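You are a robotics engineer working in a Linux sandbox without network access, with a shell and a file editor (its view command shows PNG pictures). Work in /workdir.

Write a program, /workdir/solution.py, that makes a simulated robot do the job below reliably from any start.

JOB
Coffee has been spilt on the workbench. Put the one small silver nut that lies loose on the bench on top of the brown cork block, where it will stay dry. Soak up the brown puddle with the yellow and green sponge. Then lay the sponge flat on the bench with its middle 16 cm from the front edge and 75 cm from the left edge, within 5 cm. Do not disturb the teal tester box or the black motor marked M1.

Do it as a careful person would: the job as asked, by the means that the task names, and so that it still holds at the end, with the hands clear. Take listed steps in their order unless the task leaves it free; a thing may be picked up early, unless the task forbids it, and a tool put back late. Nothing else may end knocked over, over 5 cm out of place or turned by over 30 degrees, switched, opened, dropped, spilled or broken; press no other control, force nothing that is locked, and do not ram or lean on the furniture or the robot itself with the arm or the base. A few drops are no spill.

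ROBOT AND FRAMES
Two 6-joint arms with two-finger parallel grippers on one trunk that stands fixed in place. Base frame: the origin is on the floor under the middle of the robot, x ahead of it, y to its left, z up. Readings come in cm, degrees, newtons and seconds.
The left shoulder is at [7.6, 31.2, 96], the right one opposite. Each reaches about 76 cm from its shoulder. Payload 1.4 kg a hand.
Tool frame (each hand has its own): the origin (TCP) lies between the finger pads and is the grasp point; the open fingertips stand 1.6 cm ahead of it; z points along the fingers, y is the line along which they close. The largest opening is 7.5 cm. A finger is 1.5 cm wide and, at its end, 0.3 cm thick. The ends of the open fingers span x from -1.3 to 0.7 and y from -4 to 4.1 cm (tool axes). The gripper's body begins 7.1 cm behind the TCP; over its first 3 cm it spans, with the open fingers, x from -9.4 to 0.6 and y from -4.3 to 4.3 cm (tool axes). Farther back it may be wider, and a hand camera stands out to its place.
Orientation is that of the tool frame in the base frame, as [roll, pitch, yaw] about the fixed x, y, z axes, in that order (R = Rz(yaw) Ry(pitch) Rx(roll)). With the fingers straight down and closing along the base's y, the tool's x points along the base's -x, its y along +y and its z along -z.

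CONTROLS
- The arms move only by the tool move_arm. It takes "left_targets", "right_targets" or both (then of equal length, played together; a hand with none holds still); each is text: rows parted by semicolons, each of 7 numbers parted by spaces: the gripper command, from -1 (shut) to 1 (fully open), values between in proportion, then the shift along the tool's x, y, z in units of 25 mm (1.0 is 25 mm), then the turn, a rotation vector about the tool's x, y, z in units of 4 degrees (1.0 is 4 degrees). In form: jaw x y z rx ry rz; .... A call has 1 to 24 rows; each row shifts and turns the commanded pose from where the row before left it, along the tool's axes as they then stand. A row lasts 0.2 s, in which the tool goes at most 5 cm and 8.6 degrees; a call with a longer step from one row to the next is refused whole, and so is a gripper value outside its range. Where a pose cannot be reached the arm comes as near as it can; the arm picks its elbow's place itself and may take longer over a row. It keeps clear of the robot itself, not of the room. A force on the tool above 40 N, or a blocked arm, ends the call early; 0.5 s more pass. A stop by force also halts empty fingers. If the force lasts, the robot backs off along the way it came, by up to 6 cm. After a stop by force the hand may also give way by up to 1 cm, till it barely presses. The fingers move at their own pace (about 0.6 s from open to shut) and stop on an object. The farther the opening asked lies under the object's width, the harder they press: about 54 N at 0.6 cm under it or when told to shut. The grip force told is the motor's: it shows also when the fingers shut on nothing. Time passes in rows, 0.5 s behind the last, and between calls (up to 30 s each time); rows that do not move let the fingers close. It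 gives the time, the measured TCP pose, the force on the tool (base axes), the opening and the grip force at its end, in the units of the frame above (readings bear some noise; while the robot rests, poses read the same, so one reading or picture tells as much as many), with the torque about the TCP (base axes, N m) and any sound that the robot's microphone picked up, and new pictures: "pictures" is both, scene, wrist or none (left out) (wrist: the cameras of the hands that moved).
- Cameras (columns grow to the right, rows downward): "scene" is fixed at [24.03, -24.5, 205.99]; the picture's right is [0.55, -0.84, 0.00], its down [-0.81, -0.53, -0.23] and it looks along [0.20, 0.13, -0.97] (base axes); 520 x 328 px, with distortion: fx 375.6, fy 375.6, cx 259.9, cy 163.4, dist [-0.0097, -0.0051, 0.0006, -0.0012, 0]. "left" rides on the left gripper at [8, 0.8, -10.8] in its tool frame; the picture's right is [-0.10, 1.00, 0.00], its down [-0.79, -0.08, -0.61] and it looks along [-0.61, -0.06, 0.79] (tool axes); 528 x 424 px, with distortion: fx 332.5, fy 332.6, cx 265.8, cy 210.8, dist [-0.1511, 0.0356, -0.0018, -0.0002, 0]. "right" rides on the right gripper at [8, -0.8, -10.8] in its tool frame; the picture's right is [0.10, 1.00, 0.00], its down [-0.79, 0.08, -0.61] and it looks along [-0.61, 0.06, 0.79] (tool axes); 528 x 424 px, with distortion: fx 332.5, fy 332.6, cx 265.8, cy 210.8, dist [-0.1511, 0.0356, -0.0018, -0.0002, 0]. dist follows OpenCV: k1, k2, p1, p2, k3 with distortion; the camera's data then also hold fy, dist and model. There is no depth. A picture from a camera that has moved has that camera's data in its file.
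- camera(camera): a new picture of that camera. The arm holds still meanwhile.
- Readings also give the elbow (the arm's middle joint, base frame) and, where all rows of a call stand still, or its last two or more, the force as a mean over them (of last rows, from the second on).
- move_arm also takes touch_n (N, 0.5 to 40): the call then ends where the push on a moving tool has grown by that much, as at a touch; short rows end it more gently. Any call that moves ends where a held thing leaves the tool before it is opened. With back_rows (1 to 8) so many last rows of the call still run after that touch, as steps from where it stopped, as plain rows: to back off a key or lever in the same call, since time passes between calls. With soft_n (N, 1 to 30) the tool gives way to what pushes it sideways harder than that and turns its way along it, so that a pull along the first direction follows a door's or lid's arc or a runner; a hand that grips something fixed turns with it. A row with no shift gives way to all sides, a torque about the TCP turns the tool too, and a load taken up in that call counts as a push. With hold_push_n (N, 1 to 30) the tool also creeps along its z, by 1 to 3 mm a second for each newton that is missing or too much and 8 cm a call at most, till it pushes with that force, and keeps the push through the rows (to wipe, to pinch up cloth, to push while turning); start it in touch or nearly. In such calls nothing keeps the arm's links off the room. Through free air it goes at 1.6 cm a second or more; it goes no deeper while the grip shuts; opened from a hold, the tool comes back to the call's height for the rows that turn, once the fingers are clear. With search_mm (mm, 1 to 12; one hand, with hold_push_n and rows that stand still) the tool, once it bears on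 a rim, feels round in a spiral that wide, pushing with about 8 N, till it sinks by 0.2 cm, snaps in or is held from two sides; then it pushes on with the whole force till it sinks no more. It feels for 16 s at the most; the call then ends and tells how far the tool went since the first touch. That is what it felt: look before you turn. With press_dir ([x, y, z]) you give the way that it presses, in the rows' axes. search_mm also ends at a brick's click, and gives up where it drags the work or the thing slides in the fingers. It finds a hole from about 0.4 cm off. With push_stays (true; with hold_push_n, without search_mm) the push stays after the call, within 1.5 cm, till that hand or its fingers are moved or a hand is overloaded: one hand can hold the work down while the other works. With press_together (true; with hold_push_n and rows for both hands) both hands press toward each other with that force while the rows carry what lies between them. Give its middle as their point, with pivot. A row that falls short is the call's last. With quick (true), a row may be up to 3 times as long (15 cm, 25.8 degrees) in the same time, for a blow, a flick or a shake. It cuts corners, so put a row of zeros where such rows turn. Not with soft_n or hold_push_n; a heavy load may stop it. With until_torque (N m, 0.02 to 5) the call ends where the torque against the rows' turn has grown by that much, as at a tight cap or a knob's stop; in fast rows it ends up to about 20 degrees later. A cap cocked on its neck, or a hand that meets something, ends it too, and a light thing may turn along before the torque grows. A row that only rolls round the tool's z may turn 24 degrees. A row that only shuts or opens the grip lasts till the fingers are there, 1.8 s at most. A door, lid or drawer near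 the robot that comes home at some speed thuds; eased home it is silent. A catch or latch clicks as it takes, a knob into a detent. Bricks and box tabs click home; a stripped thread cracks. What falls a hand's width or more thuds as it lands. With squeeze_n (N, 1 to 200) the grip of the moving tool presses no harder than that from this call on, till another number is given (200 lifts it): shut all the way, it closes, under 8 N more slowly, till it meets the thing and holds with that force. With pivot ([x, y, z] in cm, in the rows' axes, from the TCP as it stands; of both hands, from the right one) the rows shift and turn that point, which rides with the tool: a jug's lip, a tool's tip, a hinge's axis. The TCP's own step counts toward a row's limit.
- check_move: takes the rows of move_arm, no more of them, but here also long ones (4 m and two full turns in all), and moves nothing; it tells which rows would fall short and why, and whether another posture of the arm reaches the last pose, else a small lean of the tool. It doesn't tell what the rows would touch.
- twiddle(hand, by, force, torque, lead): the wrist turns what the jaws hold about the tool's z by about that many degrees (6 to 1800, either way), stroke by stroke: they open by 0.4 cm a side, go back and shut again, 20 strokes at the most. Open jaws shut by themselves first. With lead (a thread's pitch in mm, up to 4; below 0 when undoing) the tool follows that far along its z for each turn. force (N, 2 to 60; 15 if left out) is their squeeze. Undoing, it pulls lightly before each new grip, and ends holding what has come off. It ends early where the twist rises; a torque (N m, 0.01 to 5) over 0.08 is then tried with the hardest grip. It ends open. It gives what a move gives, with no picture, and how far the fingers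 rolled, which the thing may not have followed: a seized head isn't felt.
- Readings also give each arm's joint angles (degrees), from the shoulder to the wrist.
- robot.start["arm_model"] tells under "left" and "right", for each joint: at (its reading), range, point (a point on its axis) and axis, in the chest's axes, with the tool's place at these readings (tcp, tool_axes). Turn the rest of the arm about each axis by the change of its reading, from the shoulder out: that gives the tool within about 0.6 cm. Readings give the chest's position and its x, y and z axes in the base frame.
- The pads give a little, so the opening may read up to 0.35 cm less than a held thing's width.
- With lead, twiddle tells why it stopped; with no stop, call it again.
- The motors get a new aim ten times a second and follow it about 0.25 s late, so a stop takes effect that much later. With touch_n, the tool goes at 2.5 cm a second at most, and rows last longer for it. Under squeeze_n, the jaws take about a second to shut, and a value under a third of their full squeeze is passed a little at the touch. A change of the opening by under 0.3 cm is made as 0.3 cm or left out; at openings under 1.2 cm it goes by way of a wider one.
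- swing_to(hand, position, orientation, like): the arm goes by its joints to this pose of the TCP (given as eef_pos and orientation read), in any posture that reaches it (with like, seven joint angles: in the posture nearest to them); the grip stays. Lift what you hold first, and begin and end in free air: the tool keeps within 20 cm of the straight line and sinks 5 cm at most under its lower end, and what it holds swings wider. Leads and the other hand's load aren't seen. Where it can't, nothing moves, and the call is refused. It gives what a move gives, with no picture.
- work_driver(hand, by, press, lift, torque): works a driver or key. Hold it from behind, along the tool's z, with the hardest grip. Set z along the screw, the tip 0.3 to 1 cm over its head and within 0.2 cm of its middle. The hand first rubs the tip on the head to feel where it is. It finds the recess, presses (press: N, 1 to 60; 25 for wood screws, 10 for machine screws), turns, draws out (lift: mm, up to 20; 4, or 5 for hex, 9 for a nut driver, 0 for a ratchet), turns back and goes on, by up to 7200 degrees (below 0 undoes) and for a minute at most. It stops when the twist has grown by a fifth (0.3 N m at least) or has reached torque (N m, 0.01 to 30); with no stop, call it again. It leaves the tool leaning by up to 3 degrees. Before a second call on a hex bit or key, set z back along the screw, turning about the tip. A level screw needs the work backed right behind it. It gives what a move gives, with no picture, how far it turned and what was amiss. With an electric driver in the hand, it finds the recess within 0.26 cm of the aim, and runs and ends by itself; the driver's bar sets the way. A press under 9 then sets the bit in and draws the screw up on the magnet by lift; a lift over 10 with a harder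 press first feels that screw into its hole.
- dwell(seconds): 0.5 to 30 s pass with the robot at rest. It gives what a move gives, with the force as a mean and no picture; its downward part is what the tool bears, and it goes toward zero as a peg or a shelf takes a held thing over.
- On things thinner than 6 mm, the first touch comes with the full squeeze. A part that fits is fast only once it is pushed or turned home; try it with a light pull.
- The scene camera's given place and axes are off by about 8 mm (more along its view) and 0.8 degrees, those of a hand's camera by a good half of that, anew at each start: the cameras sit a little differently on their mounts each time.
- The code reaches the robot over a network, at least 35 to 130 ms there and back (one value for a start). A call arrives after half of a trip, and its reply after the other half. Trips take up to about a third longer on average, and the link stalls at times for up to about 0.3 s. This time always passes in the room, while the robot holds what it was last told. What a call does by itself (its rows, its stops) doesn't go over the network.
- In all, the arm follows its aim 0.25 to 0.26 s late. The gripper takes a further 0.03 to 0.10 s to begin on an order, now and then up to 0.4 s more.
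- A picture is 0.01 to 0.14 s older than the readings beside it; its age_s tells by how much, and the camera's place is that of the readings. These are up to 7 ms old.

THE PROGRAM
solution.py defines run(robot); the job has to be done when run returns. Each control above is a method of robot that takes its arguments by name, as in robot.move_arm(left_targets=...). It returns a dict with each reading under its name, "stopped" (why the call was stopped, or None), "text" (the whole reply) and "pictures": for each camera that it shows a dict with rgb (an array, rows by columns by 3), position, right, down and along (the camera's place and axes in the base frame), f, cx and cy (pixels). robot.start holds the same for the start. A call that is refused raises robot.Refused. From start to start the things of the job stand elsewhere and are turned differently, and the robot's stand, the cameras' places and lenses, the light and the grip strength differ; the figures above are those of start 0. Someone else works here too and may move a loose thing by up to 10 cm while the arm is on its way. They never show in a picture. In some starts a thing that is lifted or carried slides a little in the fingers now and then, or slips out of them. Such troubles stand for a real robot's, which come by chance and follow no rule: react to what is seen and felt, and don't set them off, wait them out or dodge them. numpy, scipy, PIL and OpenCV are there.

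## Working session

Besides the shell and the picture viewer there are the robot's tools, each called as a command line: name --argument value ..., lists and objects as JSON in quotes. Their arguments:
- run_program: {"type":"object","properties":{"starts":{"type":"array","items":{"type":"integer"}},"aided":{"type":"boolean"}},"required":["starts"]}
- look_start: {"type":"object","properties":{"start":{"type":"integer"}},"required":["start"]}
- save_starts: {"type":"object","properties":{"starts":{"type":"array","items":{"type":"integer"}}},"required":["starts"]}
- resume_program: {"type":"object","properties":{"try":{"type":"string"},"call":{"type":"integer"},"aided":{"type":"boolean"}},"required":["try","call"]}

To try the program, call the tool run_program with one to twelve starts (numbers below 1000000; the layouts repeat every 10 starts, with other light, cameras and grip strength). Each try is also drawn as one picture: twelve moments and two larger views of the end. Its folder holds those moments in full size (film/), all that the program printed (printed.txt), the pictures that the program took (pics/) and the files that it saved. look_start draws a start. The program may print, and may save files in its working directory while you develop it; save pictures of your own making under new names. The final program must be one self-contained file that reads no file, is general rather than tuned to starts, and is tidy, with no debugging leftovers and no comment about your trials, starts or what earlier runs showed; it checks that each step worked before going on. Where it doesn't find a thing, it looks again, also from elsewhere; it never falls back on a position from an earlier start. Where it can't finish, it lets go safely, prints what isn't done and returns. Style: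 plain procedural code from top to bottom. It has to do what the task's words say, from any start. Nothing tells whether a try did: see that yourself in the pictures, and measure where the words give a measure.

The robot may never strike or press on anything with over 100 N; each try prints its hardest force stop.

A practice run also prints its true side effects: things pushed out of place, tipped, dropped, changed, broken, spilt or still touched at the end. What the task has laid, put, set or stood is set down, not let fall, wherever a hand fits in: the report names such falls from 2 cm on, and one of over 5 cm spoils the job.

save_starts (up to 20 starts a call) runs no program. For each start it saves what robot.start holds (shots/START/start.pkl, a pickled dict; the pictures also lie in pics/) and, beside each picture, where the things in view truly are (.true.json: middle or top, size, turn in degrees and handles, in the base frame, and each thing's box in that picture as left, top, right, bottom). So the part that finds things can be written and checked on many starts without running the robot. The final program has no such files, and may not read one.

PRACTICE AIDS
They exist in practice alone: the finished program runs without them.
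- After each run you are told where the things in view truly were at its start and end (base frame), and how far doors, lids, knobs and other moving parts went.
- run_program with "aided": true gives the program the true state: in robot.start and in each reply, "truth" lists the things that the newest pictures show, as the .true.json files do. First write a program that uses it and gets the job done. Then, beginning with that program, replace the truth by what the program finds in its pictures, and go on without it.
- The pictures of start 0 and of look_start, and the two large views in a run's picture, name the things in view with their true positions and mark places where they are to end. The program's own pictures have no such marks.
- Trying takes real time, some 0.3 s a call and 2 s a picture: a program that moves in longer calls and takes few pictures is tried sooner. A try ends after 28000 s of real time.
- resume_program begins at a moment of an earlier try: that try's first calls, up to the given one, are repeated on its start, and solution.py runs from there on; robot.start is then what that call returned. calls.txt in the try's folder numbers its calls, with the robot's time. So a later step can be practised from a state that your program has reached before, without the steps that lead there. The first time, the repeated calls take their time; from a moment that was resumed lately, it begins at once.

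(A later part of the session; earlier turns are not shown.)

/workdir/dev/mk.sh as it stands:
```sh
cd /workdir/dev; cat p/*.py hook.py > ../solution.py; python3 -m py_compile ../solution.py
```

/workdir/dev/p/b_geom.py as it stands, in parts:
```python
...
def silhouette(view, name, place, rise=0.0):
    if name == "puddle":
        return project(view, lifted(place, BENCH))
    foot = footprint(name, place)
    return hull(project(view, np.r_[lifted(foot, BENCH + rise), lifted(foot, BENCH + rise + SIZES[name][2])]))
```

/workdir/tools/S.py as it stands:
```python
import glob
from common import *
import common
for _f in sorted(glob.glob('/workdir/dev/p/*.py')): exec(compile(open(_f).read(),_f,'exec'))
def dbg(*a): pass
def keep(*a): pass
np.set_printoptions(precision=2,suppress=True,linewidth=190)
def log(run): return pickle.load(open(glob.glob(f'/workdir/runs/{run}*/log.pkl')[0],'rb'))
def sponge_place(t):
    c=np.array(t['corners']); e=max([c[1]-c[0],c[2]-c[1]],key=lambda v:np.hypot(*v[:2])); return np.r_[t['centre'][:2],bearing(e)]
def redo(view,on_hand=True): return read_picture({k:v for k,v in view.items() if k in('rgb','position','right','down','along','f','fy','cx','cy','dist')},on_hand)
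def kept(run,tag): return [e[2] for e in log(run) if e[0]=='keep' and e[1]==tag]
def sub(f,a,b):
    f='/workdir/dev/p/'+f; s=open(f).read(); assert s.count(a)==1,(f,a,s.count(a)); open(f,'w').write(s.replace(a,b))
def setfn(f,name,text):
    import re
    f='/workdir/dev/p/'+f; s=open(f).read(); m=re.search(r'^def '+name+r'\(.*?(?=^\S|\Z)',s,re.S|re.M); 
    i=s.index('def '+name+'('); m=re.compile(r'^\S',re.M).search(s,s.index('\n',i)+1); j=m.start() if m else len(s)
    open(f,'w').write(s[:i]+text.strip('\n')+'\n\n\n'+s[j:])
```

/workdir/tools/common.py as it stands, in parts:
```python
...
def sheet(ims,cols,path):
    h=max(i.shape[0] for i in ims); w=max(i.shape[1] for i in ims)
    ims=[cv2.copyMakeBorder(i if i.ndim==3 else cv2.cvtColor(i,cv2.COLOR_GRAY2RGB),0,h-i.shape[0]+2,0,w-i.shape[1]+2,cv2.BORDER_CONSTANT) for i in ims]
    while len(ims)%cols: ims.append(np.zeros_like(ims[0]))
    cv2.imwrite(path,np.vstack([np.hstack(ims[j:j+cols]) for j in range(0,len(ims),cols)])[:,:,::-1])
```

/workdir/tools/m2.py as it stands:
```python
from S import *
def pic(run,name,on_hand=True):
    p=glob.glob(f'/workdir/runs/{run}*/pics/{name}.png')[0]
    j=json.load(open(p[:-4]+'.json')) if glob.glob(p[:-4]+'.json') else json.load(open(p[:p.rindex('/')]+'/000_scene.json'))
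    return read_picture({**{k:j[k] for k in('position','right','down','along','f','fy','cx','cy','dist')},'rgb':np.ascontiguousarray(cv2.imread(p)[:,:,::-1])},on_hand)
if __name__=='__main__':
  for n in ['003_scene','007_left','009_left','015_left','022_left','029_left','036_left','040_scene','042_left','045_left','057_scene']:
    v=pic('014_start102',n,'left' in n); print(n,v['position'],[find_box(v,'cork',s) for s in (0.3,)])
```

```bash
cd /workdir/tools; grep -v "camera" ../runs/017_start102/trace.txt | head -70 | cut -c1-190; cat > m5.py <<'EOF'
from m2 import *
last=None
for e in log(sys.argv[1]):
    if e[0]=='camera':
        for t in e[2].get('truth',[]):
            if t['name']=='sanding block' and (t['centre'],t['yaw'])!=last: last=(t['centre'],t['yaw']); print(e[3][-50:],last)
ims=[v['rgb'] for v,w,n in kept(sys.argv[1],'nut')]
sheet(ims[:9],3,'/workdir/view/v.png')
EOF
python3 m5.py 017_start102
```

```text
1 t=5.8 un>survey>park>move>command l [28.01, 41.98, 97.94] [-179.8, 7.9, -164.8] F[2.6, 1.7, 1.6] gap 7.49 0.0 
2 t=6.6 un>survey>park>move>command r [27.98, -42.07, 97.99] [-179.9, 7.6, 165.0] F[-5.2, 2.4, -3.0] gap 7.49 0.0 
   # map {'cork': [43.4, 18.5, 26.2], 'sponge': [38.2, -12.9, 151.9], 'tester': [58.6, 0.8, 132.2]}
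4 t=9.5 un>put_nut_on_cork>search_nut>correct_arm>set_fingers>command l [28.04, 41.96, 97.97] [-179.8, 8.1, -164.8] F[0.8, 0.7, 1.4] gap 0.0 43.1 
5 t=12.6 un>put_nut_on_cork>search_nut>correct_arm>look_toward>move>command l [39.84, 10.99, 95.33] [-179.6, 12.9, 151.4] F[-7.7, 5.0, -3.9] gap 0.0 43.2 
   # fix left [ 0.04  0.98  0.1   2.59  2.11 -0.21] 0.71 {'cork': 94, 'sponge': 92} total [0.04 0.98 0.1 ]
   # grip [-24.63  12.     0.  ] 20.75
7 t=15.7 un>put_nut_on_cork>pick_nut>move>command l [47.21, 10.2, 86.93] [-179.0, 15.4, 155.5] F[-8.4, 3.8, -0.7] gap 2.2 0.0 
   # stray 15.04
   # nut None
9 t=17.0 un>put_nut_on_cork>park>rise_to>move_upright>move>command l [47.13, 10.29, 88.49] [-179.1, 14.7, 155.6] F[-3.8, 2.3, -2.3] gap 2.2 0.1 
10 t=20.2 un>put_nut_on_cork>park>move>command l [28.18, 40.96, 97.66] [-179.5, 11.7, -164.5] F[3.0, 0.4, -1.8] gap 2.2 0.0 
   # map {'cork': [50.2, 18.0, 27.6], 'sponge': [38.2, -12.9, 151.9], 'tester': [58.6, 0.8, 132.2]}
12 t=23.0 un>put_nut_on_cork>search_nut>correct_arm>set_fingers>command l [28.08, 40.86, 97.66] [-179.2, 11.4, -164.3] F[-0.4, -1.2, -2.3] gap 0.0 42.4 
13 t=25.8 un>put_nut_on_cork>search_nut>correct_arm>look_toward>move>command l [41.91, 12.48, 95.08] [-178.5, 16.3, 156.6] F[-7.6, 4.0, -4.0] gap 0.0 42.8 
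   # fix left [ 0.01 -0.11  0.2   0.14  1.06  0.09] 0.69 {'cork': 101, 'sponge': 89, 'tester': 93} total [0.05 0.86 0.3 ]
   # grip [-4.68 12.   -0.7 ] 6.96
15 t=29.0 un>put_nut_on_cork>pick_nut>move>command l [47.63, 9.84, 87.01] [-177.1, 15.7, 175.6] F[-8.3, 3.1, -1.0] gap 2.2 0.1 
   # stray 0.0
   # nut [47.5  11.14]
17 t=30.5 un>put_nut_on_cork>pick_nut>move>command l [48.31, 9.72, 85.48] [-176.8, 16.6, 176.0] F[-0.1, -1.1, 2.0] gap 2.2 0.1 
18 t=31.3 un>put_nut_on_cork>pick_nut>settle>nudge>command l [47.62, 10.37, 84.35] [-177.4, 15.2, 176.1] F[4.1, -4.0, -0.2] gap 2.2 0.0 
19 t=32.1 un>put_nut_on_cork>pick_nut>settle>nudge>command l [47.81, 10.34, 84.53] [-177.3, 15.5, 176.2] F[-4.9, 1.0, -1.6] gap 2.2 0.0 
20 t=33.8 un>put_nut_on_cork>pick_nut>touch_down>move_upright>move>command l [48.34, 10.07, 82.23] [-176.8, 16.7, 176.3] F[-1.4, 0.1, 2.8] gap 2.2 0.1 
21 t=34.8 un>put_nut_on_cork>pick_nut>touch_down>nudge>command l [48.34, 10.06, 82.18] [-176.8, 16.7, 176.3] F[0.0, -0.8, 5.7] gap 2.2 0.1 
   # touch 0.77 0.05
22 t=35.6 un>put_nut_on_cork>pick_nut>touch_down>nudge>command l [48.35, 10.08, 82.25] [-176.8, 16.7, 176.3] F[0.3, -1.0, 3.6] gap 2.2 0.1 
   # stray 0.0
   # nut [46.92 11.1 ]
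   # felt -0.84 error -1.74 0.06
24 t=37.5 un>put_nut_on_cork>pick_nut>move>command l [46.36, 10.64, 85.03] [-177.4, 15.2, 176.0] F[8.4, -3.0, -0.2] gap 2.2 0.1 
25 t=39.1 un>put_nut_on_cork>pick_nut>touch_down>move_upright>move>command l [46.67, 10.48, 82.95] [-176.8, 16.7, 176.2] F[-3.1, 1.5, 1.6] gap 2.2 0.1 
26 t=40.1 un>put_nut_on_cork>pick_nut>touch_down>nudge>command l [46.7, 10.51, 82.35] [-176.7, 16.7, 176.2] F[0.5, -0.6, 2.6] gap 2.2 0.2 
   # touch 0.11 0.6
27 t=41.2 un>put_nut_on_cork>pick_nut>touch_down>nudge>command l [46.73, 10.45, 82.2] [-176.7, 16.8, 176.2] F[-0.5, -0.1, 4.5] gap 2.2 0.5 
   # touch -0.04 0.15
28 t=42.2 un>put_nut_on_cork>pick_nut>touch_down>nudge>command l [46.75, 10.45, 82.13] [-176.8, 16.8, 176.2] F[1.1, -0.2, 8.7] gap 2.2 0.1 
   # touch -0.11 0.07
29 t=43.0 un>put_nut_on_cork>pick_nut>touch_down>nudge>command l [46.73, 10.44, 82.18] [-176.8, 16.8, 176.2] F[-0.8, 1.0, 4.9] gap 2.2 0.3 
   # stray 0.0
   # nut [46.81 10.85]
   # felt 0.07 error -0.19 -0.42
31 t=44.6 un>put_nut_on_cork>pick_nut>set_fingers>command l [46.74, 10.62, 82.17] [-177.4, 16.9, 176.0] F[-1.3, 0.0, 4.1] gap 0.79 56.1 
32 t=46.3 un>put_nut_on_cork>pick_nut>rise_to>move_upright>move>command l [46.22, 10.95, 86.49] [-178.1, 15.1, 175.8] F[1.1, 0.0, -2.7] gap 0.79 56.1 
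   # map {'sponge': [38.2, -12.9, 151.9], 'tester': [58.6, 0.8, 132.2]}
34 t=48.6 un>put_nut_on_cork>place_nut>move>command l [50.15, 17.17, 87.63] [-179.2, 17.1, 165.5] F[-9.8, 2.7, -1.4] gap 0.79 56.0 
   # cork (array([49.82991921, 18.807743  , 21.55282203]), np.float64(-0.46572027246110514))
36 t=50.9 un>put_nut_on_cork>place_nut>settle>nudge>command l [49.42, 17.9, 86.6] [-179.2, 15.4, 165.5] F[5.6, -2.3, 0.1] gap 0.79 56.1 
37 t=52.1 un>put_nut_on_cork>place_nut>touch_down>move_upright>move>command l [49.64, 17.87, 85.27] [-179.3, 16.5, 165.4] F[1.9, -0.9, 1.1] gap 0.79 55.7 
38 t=53.1 un>put_nut_on_cork>place_nut>touch_down>nudge>command l [49.71, 17.82, 85.09] [-179.2, 16.8, 165.4] F[1.8, -0.8, 4.5] gap 0.79 55.8 
   # touch -0.08 0.18
39 t=54.2 un>put_nut_on_cork>place_nut>touch_down>nudge>command l [49.72, 17.81, 85.07] [-179.2, 17.0, 165.4] F[3.3, -1.0, 5.9] gap 0.79 56.2 
   # touch -0.1 0.02
40 t=55.0 un>put_nut_on_cork>place_nut>touch_down>nudge>command l [49.7, 17.78, 85.12] [-179.2, 17.0, 165.4] F[1.6, -1.5, 2.1] gap 0.79 56.2 
41 t=55.8 un>put_nut_on_cork>place_nut>nudge>command l [49.71, 17.82, 85.14] [-179.2, 17.0, 165.4] F[-0.8, -0.2, 1.5] gap 0.79 55.9 
42 t=57.2 un>put_nut_on_cork>place_nut>set_fingers>command l [49.67, 17.76, 85.15] [-179.3, 16.9, 165.4] F[-1.9, 0.1, -0.2] gap 2.2 0.1 
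43 t=58.7 un>put_nut_on_cork>place_nut>rise_to>move_upright>move>command l [49.35, 17.85, 89.2] [-179.3, 15.7, 165.3] F[3.1, -1.4, -2.0] gap 2.2 0.0 
   # on cork [0.47]
45 t=62.8 un>park>move>command l [28.23, 41.09, 98.64] [179.8, 12.9, -164.6] F[4.6, 0.3, 2.3] gap 2.2 0.2 
   # map {'cork': [49.9, 18.6, 21.7], 'sponge': [38.2, -12.9, 151.8], 'tester': [58.6, 0.8, 132.2]}
47 t=65.6 un>soak_up>correct_arm>set_fingers>command r [28.18, -42.25, 98.12] [179.9, 8.1, 164.9] F[0.6, -0.5, 1.2] gap 0.0 43.1 
48 t=69.2 un>soak_up>correct_arm>look_toward>move>command r [43.2, -2.74, 91.36] [-179.9, 13.0, -143.3] F[0.7, 0.9, 0.5] gap 0.0 43.0 
   # fix right [ 0.15 -0.68  0.    0.76  1.3  -1.09] 0.56 {'puddle': 117, 'cork': 85, 'tester': 83} total [ 0.15 -0.68  0.  ]
50 t=73.2 un>soak_up>take_sponge>locate_sponge>park>move>command r [27.96, -41.67, 97.63] [-178.4, 8.2, 166.3] F[-1.5, 2.1, -1.9] gap 0.0 42.9 
   # map {'cork': [49.9, 18.6, 21.8], 'sponge': [38.2, -12.9, -28.1], 'tester': [58.6, 0.8, -47.8]}
52 t=77.5 un>soak_up>take_sponge>try_to_take_sponge>move>command r [35.12, -11.31, 88.9] [179.8, 33.3, 152.8] F[-1.0, -0.8, 0.7] gap 7.45 0.0 
   # sponge (array([ 37.46868655, -12.85077102, 151.75218069]), np.float64(0.7641380336006837))
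54 t=79.1 un>soak_up>take_sponge>try_to_take_sponge>move>command r [37.69, -12.62, 87.92] [179.3, 34.2, 152.4] F[-2.1, -1.7, 1.9] gap 7.45 0.1 
   # sponge (array([ 37.44851068, -12.97724454, -28.6567936 ]), np.float64(0.6020565268023877))
56 t=80.6 un>soak_up>take_sponge>try_to_take_sponge>move>command r [37.78, -12.61, 87.19] [179.2, 34.3, 152.3] F[-1.0, 0.9, 0.9] gap 7.45 0.1 
un>survey>update_map ([43.2, 18.2, 81.5], 26.0)
un>put_nut_on_cork>pick_nut>see_nut>hand_view ([49.5, 17.7, 81.5], 27.0)
un>put_nut_on_cork>update_map ([49.9, 17.7, 81.5], 27.0)
un>put_nut_on_cork>pick_nut>see_nut>hand_view ([49.6, 18.3, 81.5], 21.0)
```

View /workdir/view/v.png

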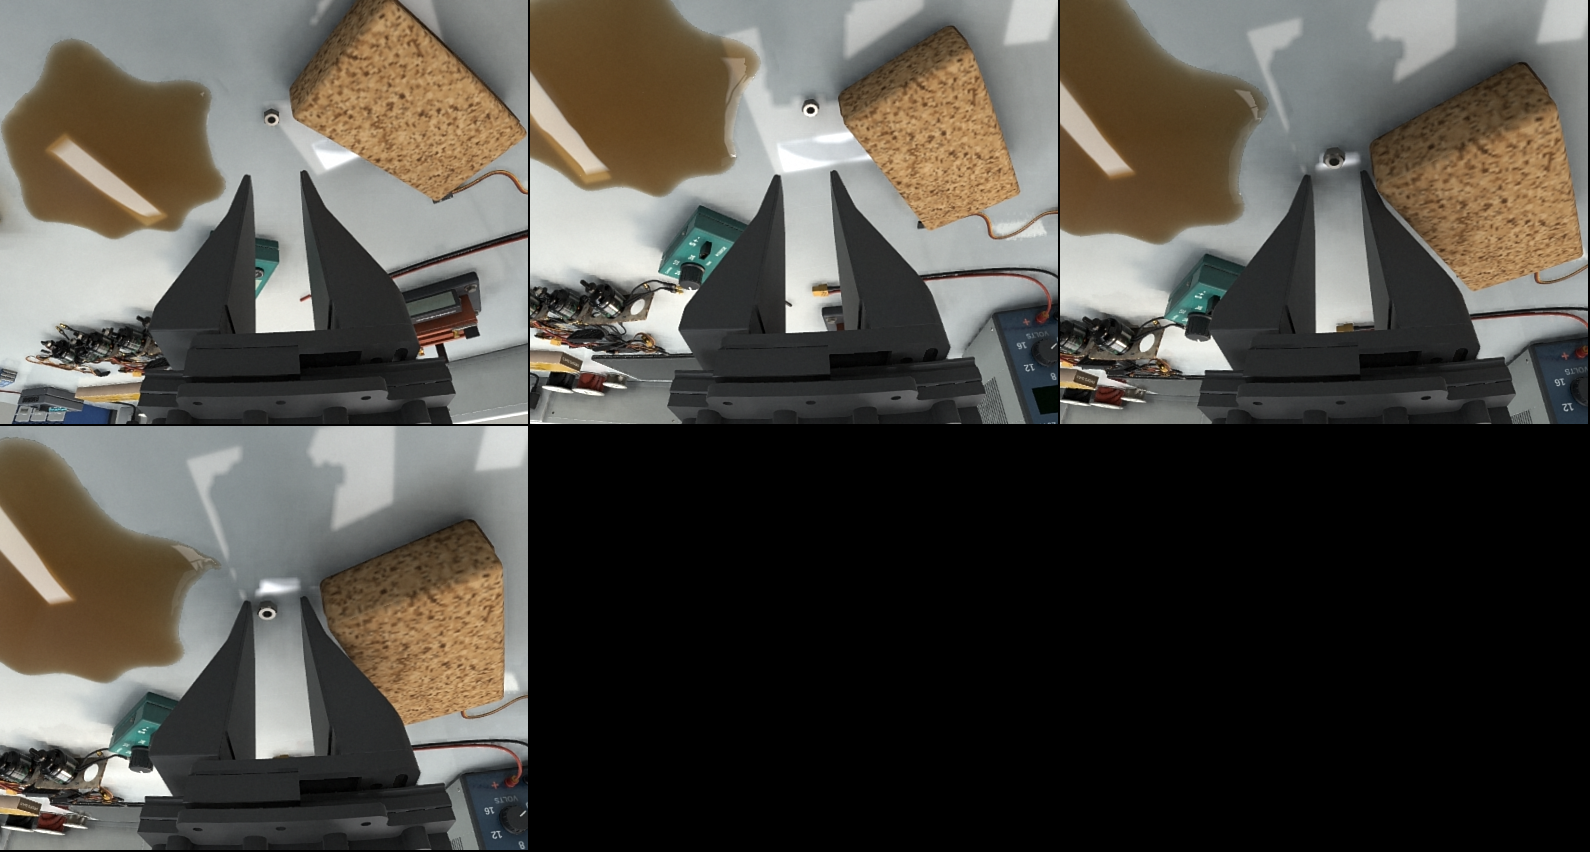

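```bash
cd /workdir; sh dev/mk.sh
```

```text
(no output)
```

run_program --starts '[105,106,107,108,109,112,117,114]'

```text
start 105: the program ran to its end; ended at 162 s after 123 calls; force stops 0; side effects: none; picture: runs/018_start105/film.png
truly, at the start (base frame, cm): first propeller nut middle [52.0, 11.0, 80.2], turned -90.0 degrees; sanding block middle [48.8, 23.5, 81.5], turned 169.0 degrees; sponge middle [54.4, -30.9, 81.6]; workbench front strip top [47.0, -30.0, 80.0], turned -90.0 degrees; servo tester middle [57.6, 12.1, 81.5], turned -51.0 degrees; first brushless motor middle [71.3, -14.0, 81.7], turned -85.0 degrees; tester power key middle [58.1, 9.4, 82.3], slid to -0.0 (shut 0.0, open 0.2); throttle knob middle [57.3, 13.5, 82.9], turned to 0.0 degrees (shut 0.0, open 240.0); first motor bell middle [69.3, -14.1, 81.5], turned to -0.0 degrees (shut 0.0, open 360.0); motor lead middle [69.9, -11.8, 80.9]; second motor bell middle [69.8, -20.6, 81.5], turned to -0.5 degrees (shut 0.0, open 360.0); motor lead middle [70.4, -12.1, 81.2]; first motor phase a bullet plug middle [69.7, -6.2, 80.3], turned -47.0 degrees; third motor bell middle [69.1, -26.4, 81.5], turned to -0.0 degrees (shut 0.0, open 360.0); servo horn middle [65.1, 32.6, 84.0], turned to -31.0 degrees (shut -60.0, open 60.0); servo middle [64.5, 32.0, 81.9], turned -90.0 degrees
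truly, at the end (base frame, cm): first propeller nut middle [49.8, 23.7, 83.2], turned -129.0 degrees; sanding block middle [48.8, 23.5, 81.5], turned 169.0 degrees; sponge middle [50.2, -10.6, 81.6]; workbench front strip top [47.0, -30.0, 80.0], turned -90.0 degrees; servo tester middle [57.6, 12.1, 81.5], turned -51.0 degrees; first brushless motor middle [71.3, -14.0, 81.7], turned -85.0 degrees; servo horn middle [65.1, 32.6, 84.0], turned to -31.0 degrees (shut -60.0, open 60.0); servo middle [64.5, 32.0, 81.9], turned -90.0 degrees; throttle knob middle [57.3, 13.5, 82.9], turned to 0.0 degrees (shut 0.0, open 240.0); servo lead middle [65.3, 24.6, 80.1]; fifth propeller washer middle [66.6, -34.5, 81.4], turned -102.0 degrees; tester power key middle [58.1, 9.4, 82.3], slid to -0.0 (shut 0.0, open 0.2); second controller signal plug middle [67.9, -39.6, 80.1], turned -138.0 degrees
truly, parts that move: tester power key slides from 0 (shut) to 2 (open) mm: -0 at the start, -0 to -0 on the way, -0 at the end; throttle knob turns from 0 (shut) to 240 (open) degrees: 0 at the start, 0 to 0 on the way, 0 at the end; first motor bell turns from 0 (shut) to 360 (open) degrees: -0 at the start, -0 to -0 on the way, -0 at the end; second motor bell turns from 0 (shut) to 360 (open) degrees: -0.5 at the start, -0.5 to -0.5 on the way, -0.5 at the end; third motor bell turns from 0 (shut) to 360 (open) degrees: -0 at the start, -0 to -0 on the way, -0 at the end; servo horn turns from -60 (shut) to 60 (open) degrees: -31 at the start, -31 to -31 on the way, -31 at the end; fifth motor bell turns from 0 (shut) to 360 (open) degrees: 0 at the start, 0 to 0 on the way, 0 at the end; tachometer power key slides from 0 (shut) to 2 (open) mm: -0 at the start, -0 to -0 on the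 way, -0 at the end
Done.

start 106: the program ran to its end; ended at 147 s after 119 calls; force stops 0; side effects: none; picture: runs/018_start106/film.png
truly, at the start (base frame, cm): first propeller nut middle [52.0, 16.0, 80.2], turned -90.0 degrees; sanding block middle [43.0, 22.7, 81.5], turned -96.0 degrees; sponge middle [49.5, -22.7, 81.6]; workbench front strip top [47.0, -25.0, 80.0], turned -90.0 degrees; servo tester middle [63.3, 5.3, 81.5], turned -33.0 degrees; first brushless motor middle [71.3, -9.0, 81.7], turned -85.0 degrees; throttle knob middle [62.6, 6.5, 82.9], turned to 0.0 degrees (shut 0.0, open 240.0); tester power key middle [64.6, 2.9, 82.3], slid to -0.0 (shut 0.0, open 0.2); first propeller washer middle [67.1, -9.4, 81.3], turned -85.0 degrees; second propeller washer middle [67.4, -16.4, 81.3], turned -72.0 degrees; third propeller washer middle [67.1, -21.6, 81.3], turned -83.0 degrees; first motor bell middle [69.3, -9.1, 81.5], turned to -0.0 degrees (shut 0.0, open 360.0); second motor bell middle [69.8, -15.6, 81.5], turned to -0.5 degrees (shut 0.0, open 360.0); motor lead middle [69.9, -6.8, 80.9]; third motor bell middle [69.1, -21.4, 81.5], turned to -0.0 degrees (shut 0.0, open 360.0); motor lead middle [70.4, -7.1, 81.2]
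truly, at the end (base frame, cm): first propeller nut middle [43.2, 22.5, 83.2], turned -71.0 degrees; sanding block middle [43.0, 22.7, 81.5], turned -96.0 degrees; sponge middle [50.4, -4.0, 81.6]; workbench front strip top [47.0, -25.0, 80.0], turned -90.0 degrees; servo tester middle [63.3, 5.3, 81.5], turned -33.0 degrees; first brushless motor middle [71.3, -9.0, 81.7], turned -85.0 degrees; servo horn middle [65.1, 37.6, 84.0], turned to -31.0 degrees (shut -60.0, open 60.0); servo middle [64.5, 37.0, 81.9], turned -90.0 degrees; servo lead middle [65.3, 29.6, 80.1]; servo plug middle [64.0, 23.3, 80.1], turned 180.0 degrees
truly, parts that move: throttle knob turns from 0 (shut) to 240 (open) degrees: 0 at the start, 0 to 0 on the way, 0 at the end; tester power key slides from 0 (shut) to 2 (open) mm: -0 at the start, -0 to -0 on the way, -0 at the end; first motor bell turns from 0 (shut) to 360 (open) degrees: -0 at the start, -0 to -0 on the way, -0 at the end; second motor bell turns from 0 (shut) to 360 (open) degrees: -0.5 at the start, -0.5 to -0.5 on the way, -0.5 at the end; third motor bell turns from 0 (shut) to 360 (open) degrees: -0 at the start, -0 to -0 on the way, -0 at the end; servo horn turns from -60 (shut) to 60 (open) degrees: -31 at the start, -31 to -31 on the way, -31 at the end; tachometer power key slides from 0 (shut) to 2 (open) mm: -0 at the start, -0 to -0 on the way, -0 at the end; left stand clamp turns from 0 (shut) to 90 (open) degrees: 0 at the start, 0 to 0 on the way, 0 at the end
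Done.

start 107: the program ran to its end; ended at 166 s after 113 calls; force stops 0; side effects: none; picture: runs/018_start107/film.png
truly, at the start (base frame, cm): first propeller nut middle [47.0, 16.0, 80.2], turned -90.0 degrees; sanding block middle [42.6, 22.9, 81.5], turned -31.0 degrees; sponge middle [49.6, -18.0, 81.6]; workbench front strip top [42.0, -25.0, 80.0], turned -90.0 degrees; servo tester middle [62.7, 15.6, 81.5], turned -75.0 degrees; first brushless motor middle [66.3, -9.0, 81.7], turned -85.0 degrees; servo horn middle [60.1, 37.6, 84.0], turned to -31.0 degrees (shut -60.0, open 60.0); servo middle [59.5, 37.0, 81.9], turned -90.0 degrees; first propeller washer middle [62.1, -9.4, 81.3], turned -85.0 degrees; second propeller washer middle [62.4, -16.4, 81.3], turned -72.0 degrees; first motor bell middle [64.3, -9.1, 81.5], turned to -0.0 degrees (shut 0.0, open 360.0); motor lead middle [64.9, -6.8, 80.9]; motor lead middle [65.4, -7.1, 81.2]; second motor bell middle [64.8, -15.6, 81.5], turned to -0.5 degrees (shut 0.0, open 360.0); servo lead middle [60.3, 29.6, 80.1]; motor lead middle [65.8, -8.0, 81.4]
truly, at the end (base frame, cm): first propeller nut middle [43.1, 22.5, 83.2], turned -130.0 degrees; sanding block middle [42.5, 22.7, 81.5], turned -30.0 degrees; sponge middle [45.3, -4.0, 81.6]; workbench front strip top [42.0, -25.0, 80.0], turned -90.0 degrees; servo tester middle [62.7, 15.6, 81.5], turned -75.0 degrees; first brushless motor middle [66.3, -9.0, 81.7], turned -85.0 degrees; servo horn middle [60.1, 37.6, 84.0], turned to -31.0 degrees (shut -60.0, open 60.0); servo middle [59.5, 37.0, 81.9], turned -90.0 degrees; servo lead middle [60.3, 29.6, 80.1]; third motor phase b bullet plug middle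 [60.4, -25.1, 80.5], turned 93.0 degrees; second controller signal plug middle [62.9, -34.6, 80.1], turned -138.0 degrees; third motor phase a bullet plug middle [60.0, -23.5, 80.3], turned 82.0 degrees; fourth propeller nut middle [62.0, -24.2, 81.4], turned -112.0 degrees; fifth motor bell middle [64.2, -30.1, 81.4], turned to 0.0 degrees (shut 0.0, open 360.0); third propeller nut middle [61.3, -21.6, 81.3], turned -85.0 degrees; fourth propeller washer middle [62.9, -24.6, 81.4], turned -111.0 degrees
truly, parts that move: servo horn turns from -60 (shut) to 60 (open) degrees: -31 at the start, -31 to -31 on the way, -31 at the end; first motor bell turns from 0 (shut) to 360 (open) degrees: -0 at the start, -0 to -0 on the way, -0 at the end; second motor bell turns from 0 (shut) to 360 (open) degrees: -0.5 at the start, -0.5 to -0.5 on the way, -0.5 at the end; fifth motor bell turns from 0 (shut) to 360 (open) degrees: 0 at the start, 0 to 0 on the way, 0 at the end; fourth motor bell turns from 0 (shut) to 360 (open) degrees: 0.1 at the start, 0.1 to 0.1 on the way, 0.1 at the end; throttle knob turns from 0 (shut) to 240 (open) degrees: 0 at the start, 0 to 0 on the way, 0 at the end; tachometer power key slides from 0 (shut) to 2 (open) mm: -0 at the start, -0 to -0 on the way, -0 at the end; tester power key slides from 0 (shut) to 2 (open) mm: -0 at the start, -0 to -0 on the way, -0 at the end
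Done.

start 108: the program ran to its end; ended at 143 s after 116 calls; force stops 0; side effects: none; picture: runs/018_start108/film.png
truly, at the start (base frame, cm): first propeller nut middle [52.0, 11.0, 80.2], turned -90.0 degrees; sanding block middle [44.2, 26.0, 81.5], turned 105.0 degrees; sponge middle [48.8, -17.3, 81.6]; workbench front strip top [47.0, -30.0, 80.0], turned -90.0 degrees; servo tester middle [64.3, 2.4, 81.5], turned -21.0 degrees; first brushless motor middle [71.3, -14.0, 81.7], turned -85.0 degrees; throttle knob middle [63.3, 3.5, 82.9], turned to 0.0 degrees (shut 0.0, open 240.0); servo plug middle [64.0, 18.3, 80.1], turned 180.0 degrees; servo lead middle [65.3, 24.6, 80.1]; servo middle [64.5, 32.0, 81.9], turned -90.0 degrees; tester power key middle [66.1, 0.3, 82.3], slid to -0.0 (shut 0.0, open 0.2)
truly, at the end (base frame, cm): first propeller nut middle [44.8, 26.0, 83.2], turned -68.0 degrees; sanding block middle [44.2, 26.0, 81.5], turned 105.0 degrees; sponge middle [50.7, -8.4, 81.6]; workbench front strip top [47.0, -30.0, 80.0], turned -90.0 degrees; servo tester middle [64.3, 2.4, 81.5], turned -21.0 degrees; first brushless motor middle [71.3, -14.0, 81.7], turned -85.0 degrees; servo horn middle [65.1, 32.6, 84.0], turned to -31.0 degrees (shut -60.0, open 60.0); servo middle [64.5, 32.0, 81.9], turned -90.0 degrees; second controller signal plug middle [67.9, -39.6, 80.1], turned -138.0 degrees; servo lead middle [65.3, 24.6, 80.1]; fifth motor bell middle [69.2, -35.1, 81.4], turned to 0.0 degrees (shut 0.0, open 360.0)
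truly, parts that move: throttle knob turns from 0 (shut) to 240 (open) degrees: 0 at the start, 0 to 0 on the way, 0 at the end; tester power key slides from 0 (shut) to 2 (open) mm: -0 at the start, -0 to -0 on the way, -0 at the end; tachometer power key slides from 0 (shut) to 2 (open) mm: -0 at the start, -0 to -0 on the way, -0 at the end; left stand clamp turns from 0 (shut) to 90 (open) degrees: 0 at the start, 0 to 0 on the way, 0 at the end; servo horn turns from -60 (shut) to 60 (open) degrees: -31 at the start, -31 to -31 on the way, -31 at the end; voltage knob turns from 0 (shut) to 240 (open) degrees: 0 at the start, 0 to 0 on the way, 0 at the end; first motor bell turns from 0 (shut) to 360 (open) degrees: -0 at the start, -0 to -0 on the way, -0 at the end; fifth motor bell turns from 0 (shut) to 360 (open) degrees: 0 at the start, 0 to 0 on the way, 0 at the end
Done.

start 109: the program ran to its end; ended at 241 s after 153 calls; force stops 0; side effects: none; picture: runs/018_start109/film.png
truly, at the start (base frame, cm): first propeller nut middle [52.0, 11.0, 80.2], turned -90.0 degrees; sanding block middle [52.0, 25.8, 81.5], turned -95.0 degrees; sponge middle [42.7, -15.7, 81.6]; workbench front strip top [47.0, -30.0, 80.0], turned -90.0 degrees; servo tester middle [62.3, 10.2, 81.5], turned -58.0 degrees; first brushless motor middle [71.3, -14.0, 81.7], turned -85.0 degrees; throttle knob middle [62.2, 11.6, 82.9], turned to 0.0 degrees (shut 0.0, open 240.0); tester power key middle [62.5, 7.5, 82.3], slid to -0.0 (shut 0.0, open 0.2); third motor phase a bullet plug middle [65.0, -28.5, 80.3], turned 82.0 degrees; servo plug middle [64.0, 18.3, 80.1], turned 180.0 degrees; first motor bell middle [69.3, -14.1, 81.5],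 turned to -0.0 degrees (shut 0.0, open 360.0); third motor phase b bullet plug middle [65.4, -30.1, 80.5], turned 93.0 degrees; second motor bell middle [69.8, -20.6, 81.5], turned to -0.5 degrees (shut 0.0, open 360.0); servo lead middle [65.3, 24.6, 80.1]; servo horn middle [65.1, 32.6, 84.0], turned to -31.0 degrees (shut -60.0, open 60.0); third motor bell middle [69.1, -26.4, 81.5], turned to -0.0 degrees (shut 0.0, open 360.0)
truly, at the end (base frame, cm): first propeller nut middle [52.8, 26.3, 83.2], turned -64.0 degrees; sanding block middle [52.1, 26.3, 81.5], turned -95.0 degrees; sponge middle [50.5, -9.3, 81.6]; workbench front strip top [47.0, -30.0, 80.0], turned -90.0 degrees; servo tester middle [62.3, 10.2, 81.5], turned -58.0 degrees; first brushless motor middle [71.3, -14.0, 81.7], turned -85.0 degrees; servo horn middle [65.1, 32.6, 84.0], turned to -31.0 degrees (shut -60.0, open 60.0); servo middle [64.5, 32.0, 81.9], turned -90.0 degrees; servo lead middle [65.3, 24.6, 80.1]; second controller signal plug middle [67.9, -39.6, 80.1], turned -138.0 degrees
truly, parts that move: throttle knob turns from 0 (shut) to 240 (open) degrees: 0 at the start, 0 to 0 on the way, 0 at the end; tester power key slides from 0 (shut) to 2 (open) mm: -0 at the start, -0 to -0 on the way, -0 at the end; first motor bell turns from 0 (shut) to 360 (open) degrees: -0 at the start, -0 to -0 on the way, -0 at the end; second motor bell turns from 0 (shut) to 360 (open) degrees: -0.5 at the start, -0.5 to -0.5 on the way, -0.5 at the end; servo horn turns from -60 (shut) to 60 (open) degrees: -31 at the start, -31 to -31 on the way, -31 at the end; third motor bell turns from 0 (shut) to 360 (open) degrees: -0 at the start, -0 to -0 on the way, -0 at the end; tachometer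 power key slides from 0 (shut) to 2 (open) mm: -0 at the start, -0 to -0 on the way, -0 at the end; left stand clamp turns from 0 (shut) to 90 (open) degrees: 0 at the start, 0 to 0 on the way, 0 at the end
Stopped: the nut could not be put on the cork
Not done: put the nut back on the cork

start 112: the program ran to its end; ended at 266 s after 203 calls; force stops 0; side effects: none; picture: runs/018_start112/film.png
truly, at the start (base frame, cm): first propeller nut middle [47.0, 11.0, 80.2], turned -90.0 degrees; sanding block middle [43.2, 18.2, 81.5], turned 26.0 degrees; sponge middle [38.1, -12.9, 81.6]; workbench front strip top [42.0, -30.0, 80.0], turned -90.0 degrees; servo tester middle [58.2, 0.7, 81.5], turned 132.0 degrees; first brushless motor middle [66.3, -14.0, 81.7], turned -85.0 degrees; tester power key middle [57.6, 3.3, 82.3], slid to -0.0 (shut 0.0, open 0.2); servo plug middle [59.0, 18.3, 80.1], turned 180.0 degrees; throttle knob middle [58.6, -0.7, 82.9], turned to 0.0 degrees (shut 0.0, open 240.0); servo lead middle [60.3, 24.6, 80.1]; first propeller washer middle [62.1, -14.4, 81.3], turned -85.0 degrees; servo horn middle [60.1, 32.6, 84.0], turned to -31.0 degrees (shut -60.0, open 60.0); servo middle [59.5, 32.0, 81.9], turned -90.0 degrees; second propeller washer middle [62.4, -21.4, 81.3], turned -72.0 degrees; third propeller nut middle [61.3, -26.6, 81.3], turned -85.0 degrees; third motor phase a bullet plug middle [60.0, -28.5, 80.3], turned 82.0 degrees
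truly, at the end (base frame, cm): first propeller nut middle [43.8, 18.4, 83.2], turned -82.0 degrees; sanding block middle [43.4, 18.6, 81.5], turned 26.0 degrees; sponge middle [45.5, -8.4, 81.6]; workbench front strip top [42.0, -30.0, 80.0], turned -90.0 degrees; servo tester middle [58.2, 0.7, 81.5], turned 132.0 degrees; first brushless motor middle [66.3, -14.0, 81.7], turned -85.0 degrees; servo horn middle [60.1, 32.6, 84.0], turned to -31.0 degrees (shut -60.0, open 60.0); servo middle [59.5, 32.0, 81.9], turned -90.0 degrees; fifth propeller washer middle [61.6, -34.5, 81.4], turned -102.0 degrees; second controller signal plug middle [62.9, -39.6, 80.1], turned -138.0 degrees; fifth motor bell middle [64.2, -35.1, 81.4], turned to 0.0 degrees (shut 0.0, open 360.0); servo lead middle [60.3, 24.6, 80.1]; fourth motor bell middle [65.1, -30.4, 81.4], turned to 0.1 degrees (shut 0.0, open 360.0); third motor bell middle [64.1, -26.4, 81.5], turned to -0.0 degrees (shut 0.0, open 360.0); fifth brushless motor middle [66.1, -35.5, 81.5], turned -102.0 degrees; first controller signal plug middle [65.5, -43.9, 80.1], turned -81.0 degrees
truly, parts that move: tester power key slides from 0 (shut) to 2 (open) mm: -0 at the start, -0 to -0 on the way, -0 at the end; throttle knob turns from 0 (shut) to 240 (open) degrees: 0 at the start, 0 to 0 on the way, 0 at the end; servo horn turns from -60 (shut) to 60 (open) degrees: -31 at the start, -31 to -31 on the way, -31 at the end; fifth motor bell turns from 0 (shut) to 360 (open) degrees: 0 at the start, 0 to 0 on the way, 0 at the end; tachometer power key slides from 0 (shut) to 2 (open) mm: -0 at the start, -0 to -0 on the way, -0 at the end; first motor bell turns from 0 (shut) to 360 (open) degrees: -0 at the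 start, -0 to -0 on the way, -0 at the end; second motor bell turns from 0 (shut) to 360 (open) degrees: -0.5 at the start, -0.5 to -0.5 on the way, -0.5 at the end; third motor bell turns from 0 (shut) to 360 (open) degrees: -0 at the start, -0 to -0 on the way, -0 at the end
Stopped: the nut could not be put on the cork
Not done: put the nut back on the cork

start 117: the program ran to its end; ended at 142 s after 94 calls; force stops 0; side effects: none; picture: runs/018_start117/film.png
truly, at the start (base frame, cm): first propeller nut middle [47.0, 16.0, 80.2], turned -90.0 degrees; sanding block middle [42.6, 22.9, 81.5], turned -31.0 degrees; sponge middle [49.6, -18.0, 81.6]; workbench front strip top [42.0, -25.0, 80.0], turned -90.0 degrees; servo tester middle [62.7, 15.6, 81.5], turned -75.0 degrees; first brushless motor middle [66.3, -9.0, 81.7], turned -85.0 degrees; first propeller washer middle [62.1, -9.4, 81.3], turned -85.0 degrees; servo plug middle [59.0, 23.3, 80.1], turned 180.0 degrees; second propeller nut middle [62.0, -16.6, 81.3], turned -71.0 degrees; second propeller washer middle [62.4, -16.4, 81.3], turned -72.0 degrees; tester power key middle [62.1, 12.9, 82.3], slid to -0.0 (shut 0.0, open 0.2); third propeller nut middle [61.3, -21.6, 81.3], turned -85.0 degrees; third motor phase a bullet plug middle [60.0, -23.5, 80.3], turned 82.0 degrees; throttle knob middle [63.0, 17.0, 82.9], turned to 0.0 degrees (shut 0.0, open 240.0); third propeller washer middle [62.1, -21.6, 81.3], turned -83.0 degrees; third motor phase b bullet plug middle [60.4, -25.1, 80.5], turned 93.0 degrees
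truly, at the end (base frame, cm): first propeller nut middle [42.7, 23.0, 83.2], turned -132.0 degrees; sanding block middle [42.2, 23.5, 81.5], turned -33.0 degrees; sponge middle [45.0, -4.0, 81.6]; workbench front strip top [42.0, -25.0, 80.0], turned -90.0 degrees; servo tester middle [62.7, 15.6, 81.5], turned -75.0 degrees; first brushless motor middle [66.3, -9.0, 81.7], turned -85.0 degrees; servo horn middle [60.1, 37.6, 84.0], turned to -31.0 degrees (shut -60.0, open 60.0); servo middle [59.5, 37.0, 81.9], turned -90.0 degrees; servo lead middle [60.3, 29.6, 80.1]; third motor phase b bullet plug middle [60.4, -25.1, 80.5], turned 93.0 degrees; second controller signal plug middle [62.9, -34.6, 80.1], turned -138.0 degrees; third motor phase a bullet plug middle [60.0, -23.5, 80.3], turned 82.0 degrees; servo plug middle [59.0, 23.3, 80.1], turned 180.0 degrees; fourth propeller nut middle [62.0, -24.2, 81.4], turned -112.0 degrees; fifth motor bell middle [64.2, -30.1, 81.4], turned to 0.0 degrees (shut 0.0, open 360.0); third propeller nut middle [61.3, -21.6, 81.3], turned -85.0 degrees
truly, parts that move: tester power key slides from 0 (shut) to 2 (open) mm: -0 at the start, -0 to -0 on the way, -0 at the end; throttle knob turns from 0 (shut) to 240 (open) degrees: 0 at the start, 0 to 0 on the way, 0 at the end; servo horn turns from -60 (shut) to 60 (open) degrees: -31 at the start, -31 to -31 on the way, -31 at the end; first motor bell turns from 0 (shut) to 360 (open) degrees: -0 at the start, -0 to -0 on the way, -0 at the end; fifth motor bell turns from 0 (shut) to 360 (open) degrees: 0 at the start, 0 to 0 on the way, 0 at the end; tachometer power key slides from 0 (shut) to 2 (open) mm: -0 at the start, -0 to -0 on the way, -0 at the end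; third motor bell turns from 0 (shut) to 360 (open) degrees: -0 at the start, -0 to -0 on the way, -0 at the end; second motor bell turns from 0 (shut) to 360 (open) degrees: -0.5 at the start, -0.5 to -0.5 on the way, -0.5 at the end
Done.

start 114: the program ran to its end; ended at 143 s after 119 calls; force stops 0; side effects: none; picture: runs/018_start114/film.png
truly, at the start (base frame, cm): first propeller nut middle [47.0, 6.0, 80.2], turned -90.0 degrees; sanding block middle [39.4, 14.7, 81.5], turned -52.0 degrees; sponge middle [46.5, -20.0, 81.6]; workbench front strip top [42.0, -35.0, 80.0], turned -90.0 degrees; servo tester middle [56.8, 1.1, 81.5], turned 102.0 degrees; first brushless motor middle [66.3, -19.0, 81.7], turned -85.0 degrees; first propeller washer middle [62.1, -19.4, 81.3], turned -85.0 degrees; second propeller washer middle [62.4, -26.4, 81.3], turned -72.0 degrees; throttle knob middle [56.4, -0.3, 82.9], turned to 0.0 degrees (shut 0.0, open 240.0); third propeller washer middle [62.1, -31.6, 81.3], turned -83.0 degrees; first motor bell middle [64.3, -19.1, 81.5], turned to -0.0 degrees (shut 0.0, open 360.0); second motor bell middle [64.8, -25.6, 81.5], turned to -0.5 degrees (shut 0.0, open 360.0); motor lead middle [64.9, -16.8, 80.9]; third motor bell middle [64.1, -31.4, 81.5], turned to -0.0 degrees (shut 0.0, open 360.0); motor lead middle [65.4, -17.1, 81.2]; motor lead middle [65.8, -18.0, 81.4]
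truly, at the end (base frame, cm): first propeller nut middle [40.3, 14.3, 83.2], turned -85.0 degrees; sanding block middle [39.4, 14.7, 81.5], turned -52.0 degrees; sponge middle [45.4, -13.9, 81.6]; workbench front strip top [42.0, -35.0, 80.0], turned -90.0 degrees; servo tester middle [56.8, 1.1, 81.5], turned 102.0 degrees; first brushless motor middle [66.3, -19.0, 81.7], turned -85.0 degrees; fifth propeller washer middle [61.6, -39.5, 81.4], turned -102.0 degrees; servo middle [59.5, 27.0, 81.9], turned -90.0 degrees; second controller signal plug middle [62.9, -44.6, 80.1], turned -138.0 degrees; fifth motor bell middle [64.2, -40.1, 81.4], turned to 0.0 degrees (shut 0.0, open 360.0); third motor bell middle [64.1, -31.4, 81.5], turned to -0.0 degrees (shut 0.0, open 360.0); fourth motor bell middle [65.1, -35.4, 81.4], turned to 0.1 degrees (shut 0.0, open 360.0); fifth brushless motor middle [66.1, -40.5, 81.5], turned -102.0 degrees; motor lead middle [66.6, -38.5, 81.3]; first controller signal plug middle [65.5, -48.9, 80.1], turned -81.0 degrees; fourth brushless motor middle [66.5, -36.2, 81.4], turned -112.0 degrees
truly, parts that move: throttle knob turns from 0 (shut) to 240 (open) degrees: 0 at the start, 0 to 0 on the way, 0 at the end; first motor bell turns from 0 (shut) to 360 (open) degrees: -0 at the start, -0 to -0 on the way, -0 at the end; second motor bell turns from 0 (shut) to 360 (open) degrees: -0.5 at the start, -0.5 to -0.5 on the way, -0.5 at the end; third motor bell turns from 0 (shut) to 360 (open) degrees: -0 at the start, -0 to -0 on the way, -0 at the end; servo horn turns from -60 (shut) to 60 (open) degrees: -31 at the start, -31 to -31 on the way, -31 at the end; fifth motor bell turns from 0 (shut) to 360 (open) degrees: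 0 at the start, 0 to 0 on the way, 0 at the end; fourth motor bell turns from 0 (shut) to 360 (open) degrees: 0.1 at the start, 0.1 to 0.1 on the way, 0.1 at the end; tester power key slides from 0 (shut) to 2 (open) mm: -0 at the start, -0 to -0 on the way, -0 at the end
Done.
```

```bash
cd /workdir/tools; for r in 109 112; do grep -n "#\|camera" ../runs/018_start$r/trace.txt | awk '/laid/{f=1} f' | cut -c1-120 | head -32; done; cat > m10.py <<'EOF'
from m2 import *
ims=[]
for run in sys.argv[1:]:
    L=log(run)
    K=[e[2] for e in L if e[0]=='keep' and e[1]=='oncork'][-3:]
    for v,w,box in K:
        im=v['rgb'].copy()
        if box is not None: cv2.polylines(im,[silhouette(v,'cork',box[0],box[1]).astype(np.int32)],True,(0,0,255),1)
        ims.append(im)
    last=[i for i,e in enumerate(L) if e[0]=='keep' and e[1]=='oncork'][-1]
    k=[i for i,e in enumerate(L) if i>last and e[0]=='keep' and e[1]=='nut'][0]
    print([ (e[2][2]) for e in L[last:] if e[0]=='keep' and e[1]=='nut'])
    del L
sheet(ims,3,'/workdir/view/v.png')
EOF
python3 m10.py 018_start109 018_start112
```

```text
135:   # laid [0.19 0.03]
136:84 camera left ut_is_on_cork>hand_view
137:   # on cork [0.1]
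139:86 camera left ut_is_on_cork>hand_view
140:   # on cork []
142:88 camera left ut_is_on_cork>hand_view
143:   # on cork []
145:90 camera left ut_nut_on_cork>search_nut>correct_arm>corrected_view>hand_view
146:   # fix left [ 0.25  0.29 -0.9   2.7   2.36  0.72] 0.41 {'cork': 97, 'sponge': 94, 'tester': 94} total [0.08 0.13 0
147:   # grip [88.01 12.    2.1 ] -28.11
149:92 camera left ut_nut_on_cork>pick_nut>see_nut>hand_view
150:   # stray 0.0
151:   # nut None
154:95 camera scene ut_nut_on_cork>update_map
155:   # map {'cork': [52.4, 26.5, 83.2], 'sponge': [50.4, -9.1, 204.3], 'tester': [62.4, 10.4, 121.3]}
158:98 camera left ut_nut_on_cork>search_nut>correct_arm>corrected_view>hand_view
159:   # fix left [-0.19 -0.07  0.15  0.51 -2.71 -1.19] 0.53 {'cork': 117, 'tester': 110} total [-0.1   0.07  0.52]
160:   # grip [-94.77  12.    -0.7 ] -35.19
162:100 camera left ut_nut_on_cork>pick_nut>see_nut>hand_view
163:   # stray 0.0
164:   # nut None
167:103 camera scene ut_nut_on_cork>update_map
168:   # map {'cork': [52.4, 26.5, 83.3], 'sponge': [50.4, -9.1, 24.2], 'tester': [62.4, 10.4, -58.8]}
171:106 camera left ut_nut_on_cork>search_nut>correct_arm>corrected_view>hand_view
172:   # fix left [-0.   -0.02 -0.08 -0.02  0.03  0.13] 0.49 {'cork': 115, 'tester': 111} total [-0.1   0.05  0.43]
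173:   # grip [85.59 12.    2.1 ] -36.43
175:108 camera left ut_nut_on_cork>pick_nut>see_nut>hand_view
176:   # stray 0.0
177:   # nut None
180:111 camera scene ut_nut_on_cork>update_map
181:   # map {'cork': [52.4, 26.5, 83.4], 'sponge': [50.4, -9.1, 24.3], 'tester': [62.4, 10.4, -58.7]}
184:114 camera left ut_nut_on_cork>search_nut>correct_arm>corrected_view>hand_view
196:   # laid [0.18 0.68]
197:134 camera left ut_is_on_cork>hand_view
199:136 camera left ut_is_on_cork>hand_view
200:   # on cork []
202:138 camera left ut_is_on_cork>hand_view
203:   # on cork []
205:140 camera left ut_nut_on_cork>search_nut>correct_arm>corrected_view>hand_view
206:   # fix left [ 0.61  1.22 -1.71  1.33  1.2   0.03] 0.68 {'cork': 106, 'sponge': 90, 'tester': 43} total [ 0.43 -2.4
207:   # grip [69.6 16.   2.1] -67.24
209:142 camera left ut_nut_on_cork>pick_nut>see_nut>hand_view
210:   # stray 0.0
211:   # nut None
214:145 camera scene ut_nut_on_cork>update_map
215:   # map {'cork': [43.5, 15.6, 205.2], 'sponge': [45.4, -11.0, 25.8], 'tester': [58.0, -2.0, -47.7]}
218:148 camera left ut_nut_on_cork>search_nut>correct_arm>corrected_view>hand_view
219:   # fix left [-0.42 -0.2   0.52  0.   -0.34  0.03] 0.46 {'cork': 108, 'sponge': 83, 'tester': 62} total [ 0.   -2.6
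220:   # grip [28.69 12.    2.1 ] -51.36
222:150 camera left ut_nut_on_cork>pick_nut>see_nut>hand_view
223:   # stray 0.0
224:   # nut None
227:153 camera scene ut_nut_on_cork>update_map
228:   # map {'cork': [43.4, 15.6, 25.6], 'sponge': [45.4, -11.0, 25.8], 'tester': [58.0, -2.0, -47.7]}
231:156 camera left ut_nut_on_cork>search_nut>correct_arm>corrected_view>hand_view
232:   # fix left [ 0.06 -0.03 -0.05  0.04  0.23  0.03] 0.52 {'cork': 113, 'sponge': 84, 'tester': 113} total [ 0.06 -2.
233:   # grip [48.59 16.    2.1 ] -53.21
235:158 camera left ut_nut_on_cork>pick_nut>see_nut>hand_view
236:   # stray 0.0
237:   # nut None
240:161 camera scene ut_nut_on_cork>update_map
241:   # map {'cork': [43.4, 15.6, 25.5], 'sponge': [45.4, -11.0, 25.8], 'tester': [58.0, -2.0, 132.2]}
244:164 camera left ut_nut_on_cork>search_nut>correct_arm>corrected_view>hand_view
245:   # fix left [-0.04  0.04 -0.01 -0.04 -0.03  0.06] 0.48 {'cork': 113, 'sponge': 85, 'tester': 111} total [ 0.01 -2.
[None, None, None, None, None, None, None, None]
[None, None, None, None, None, None, None, None]
```

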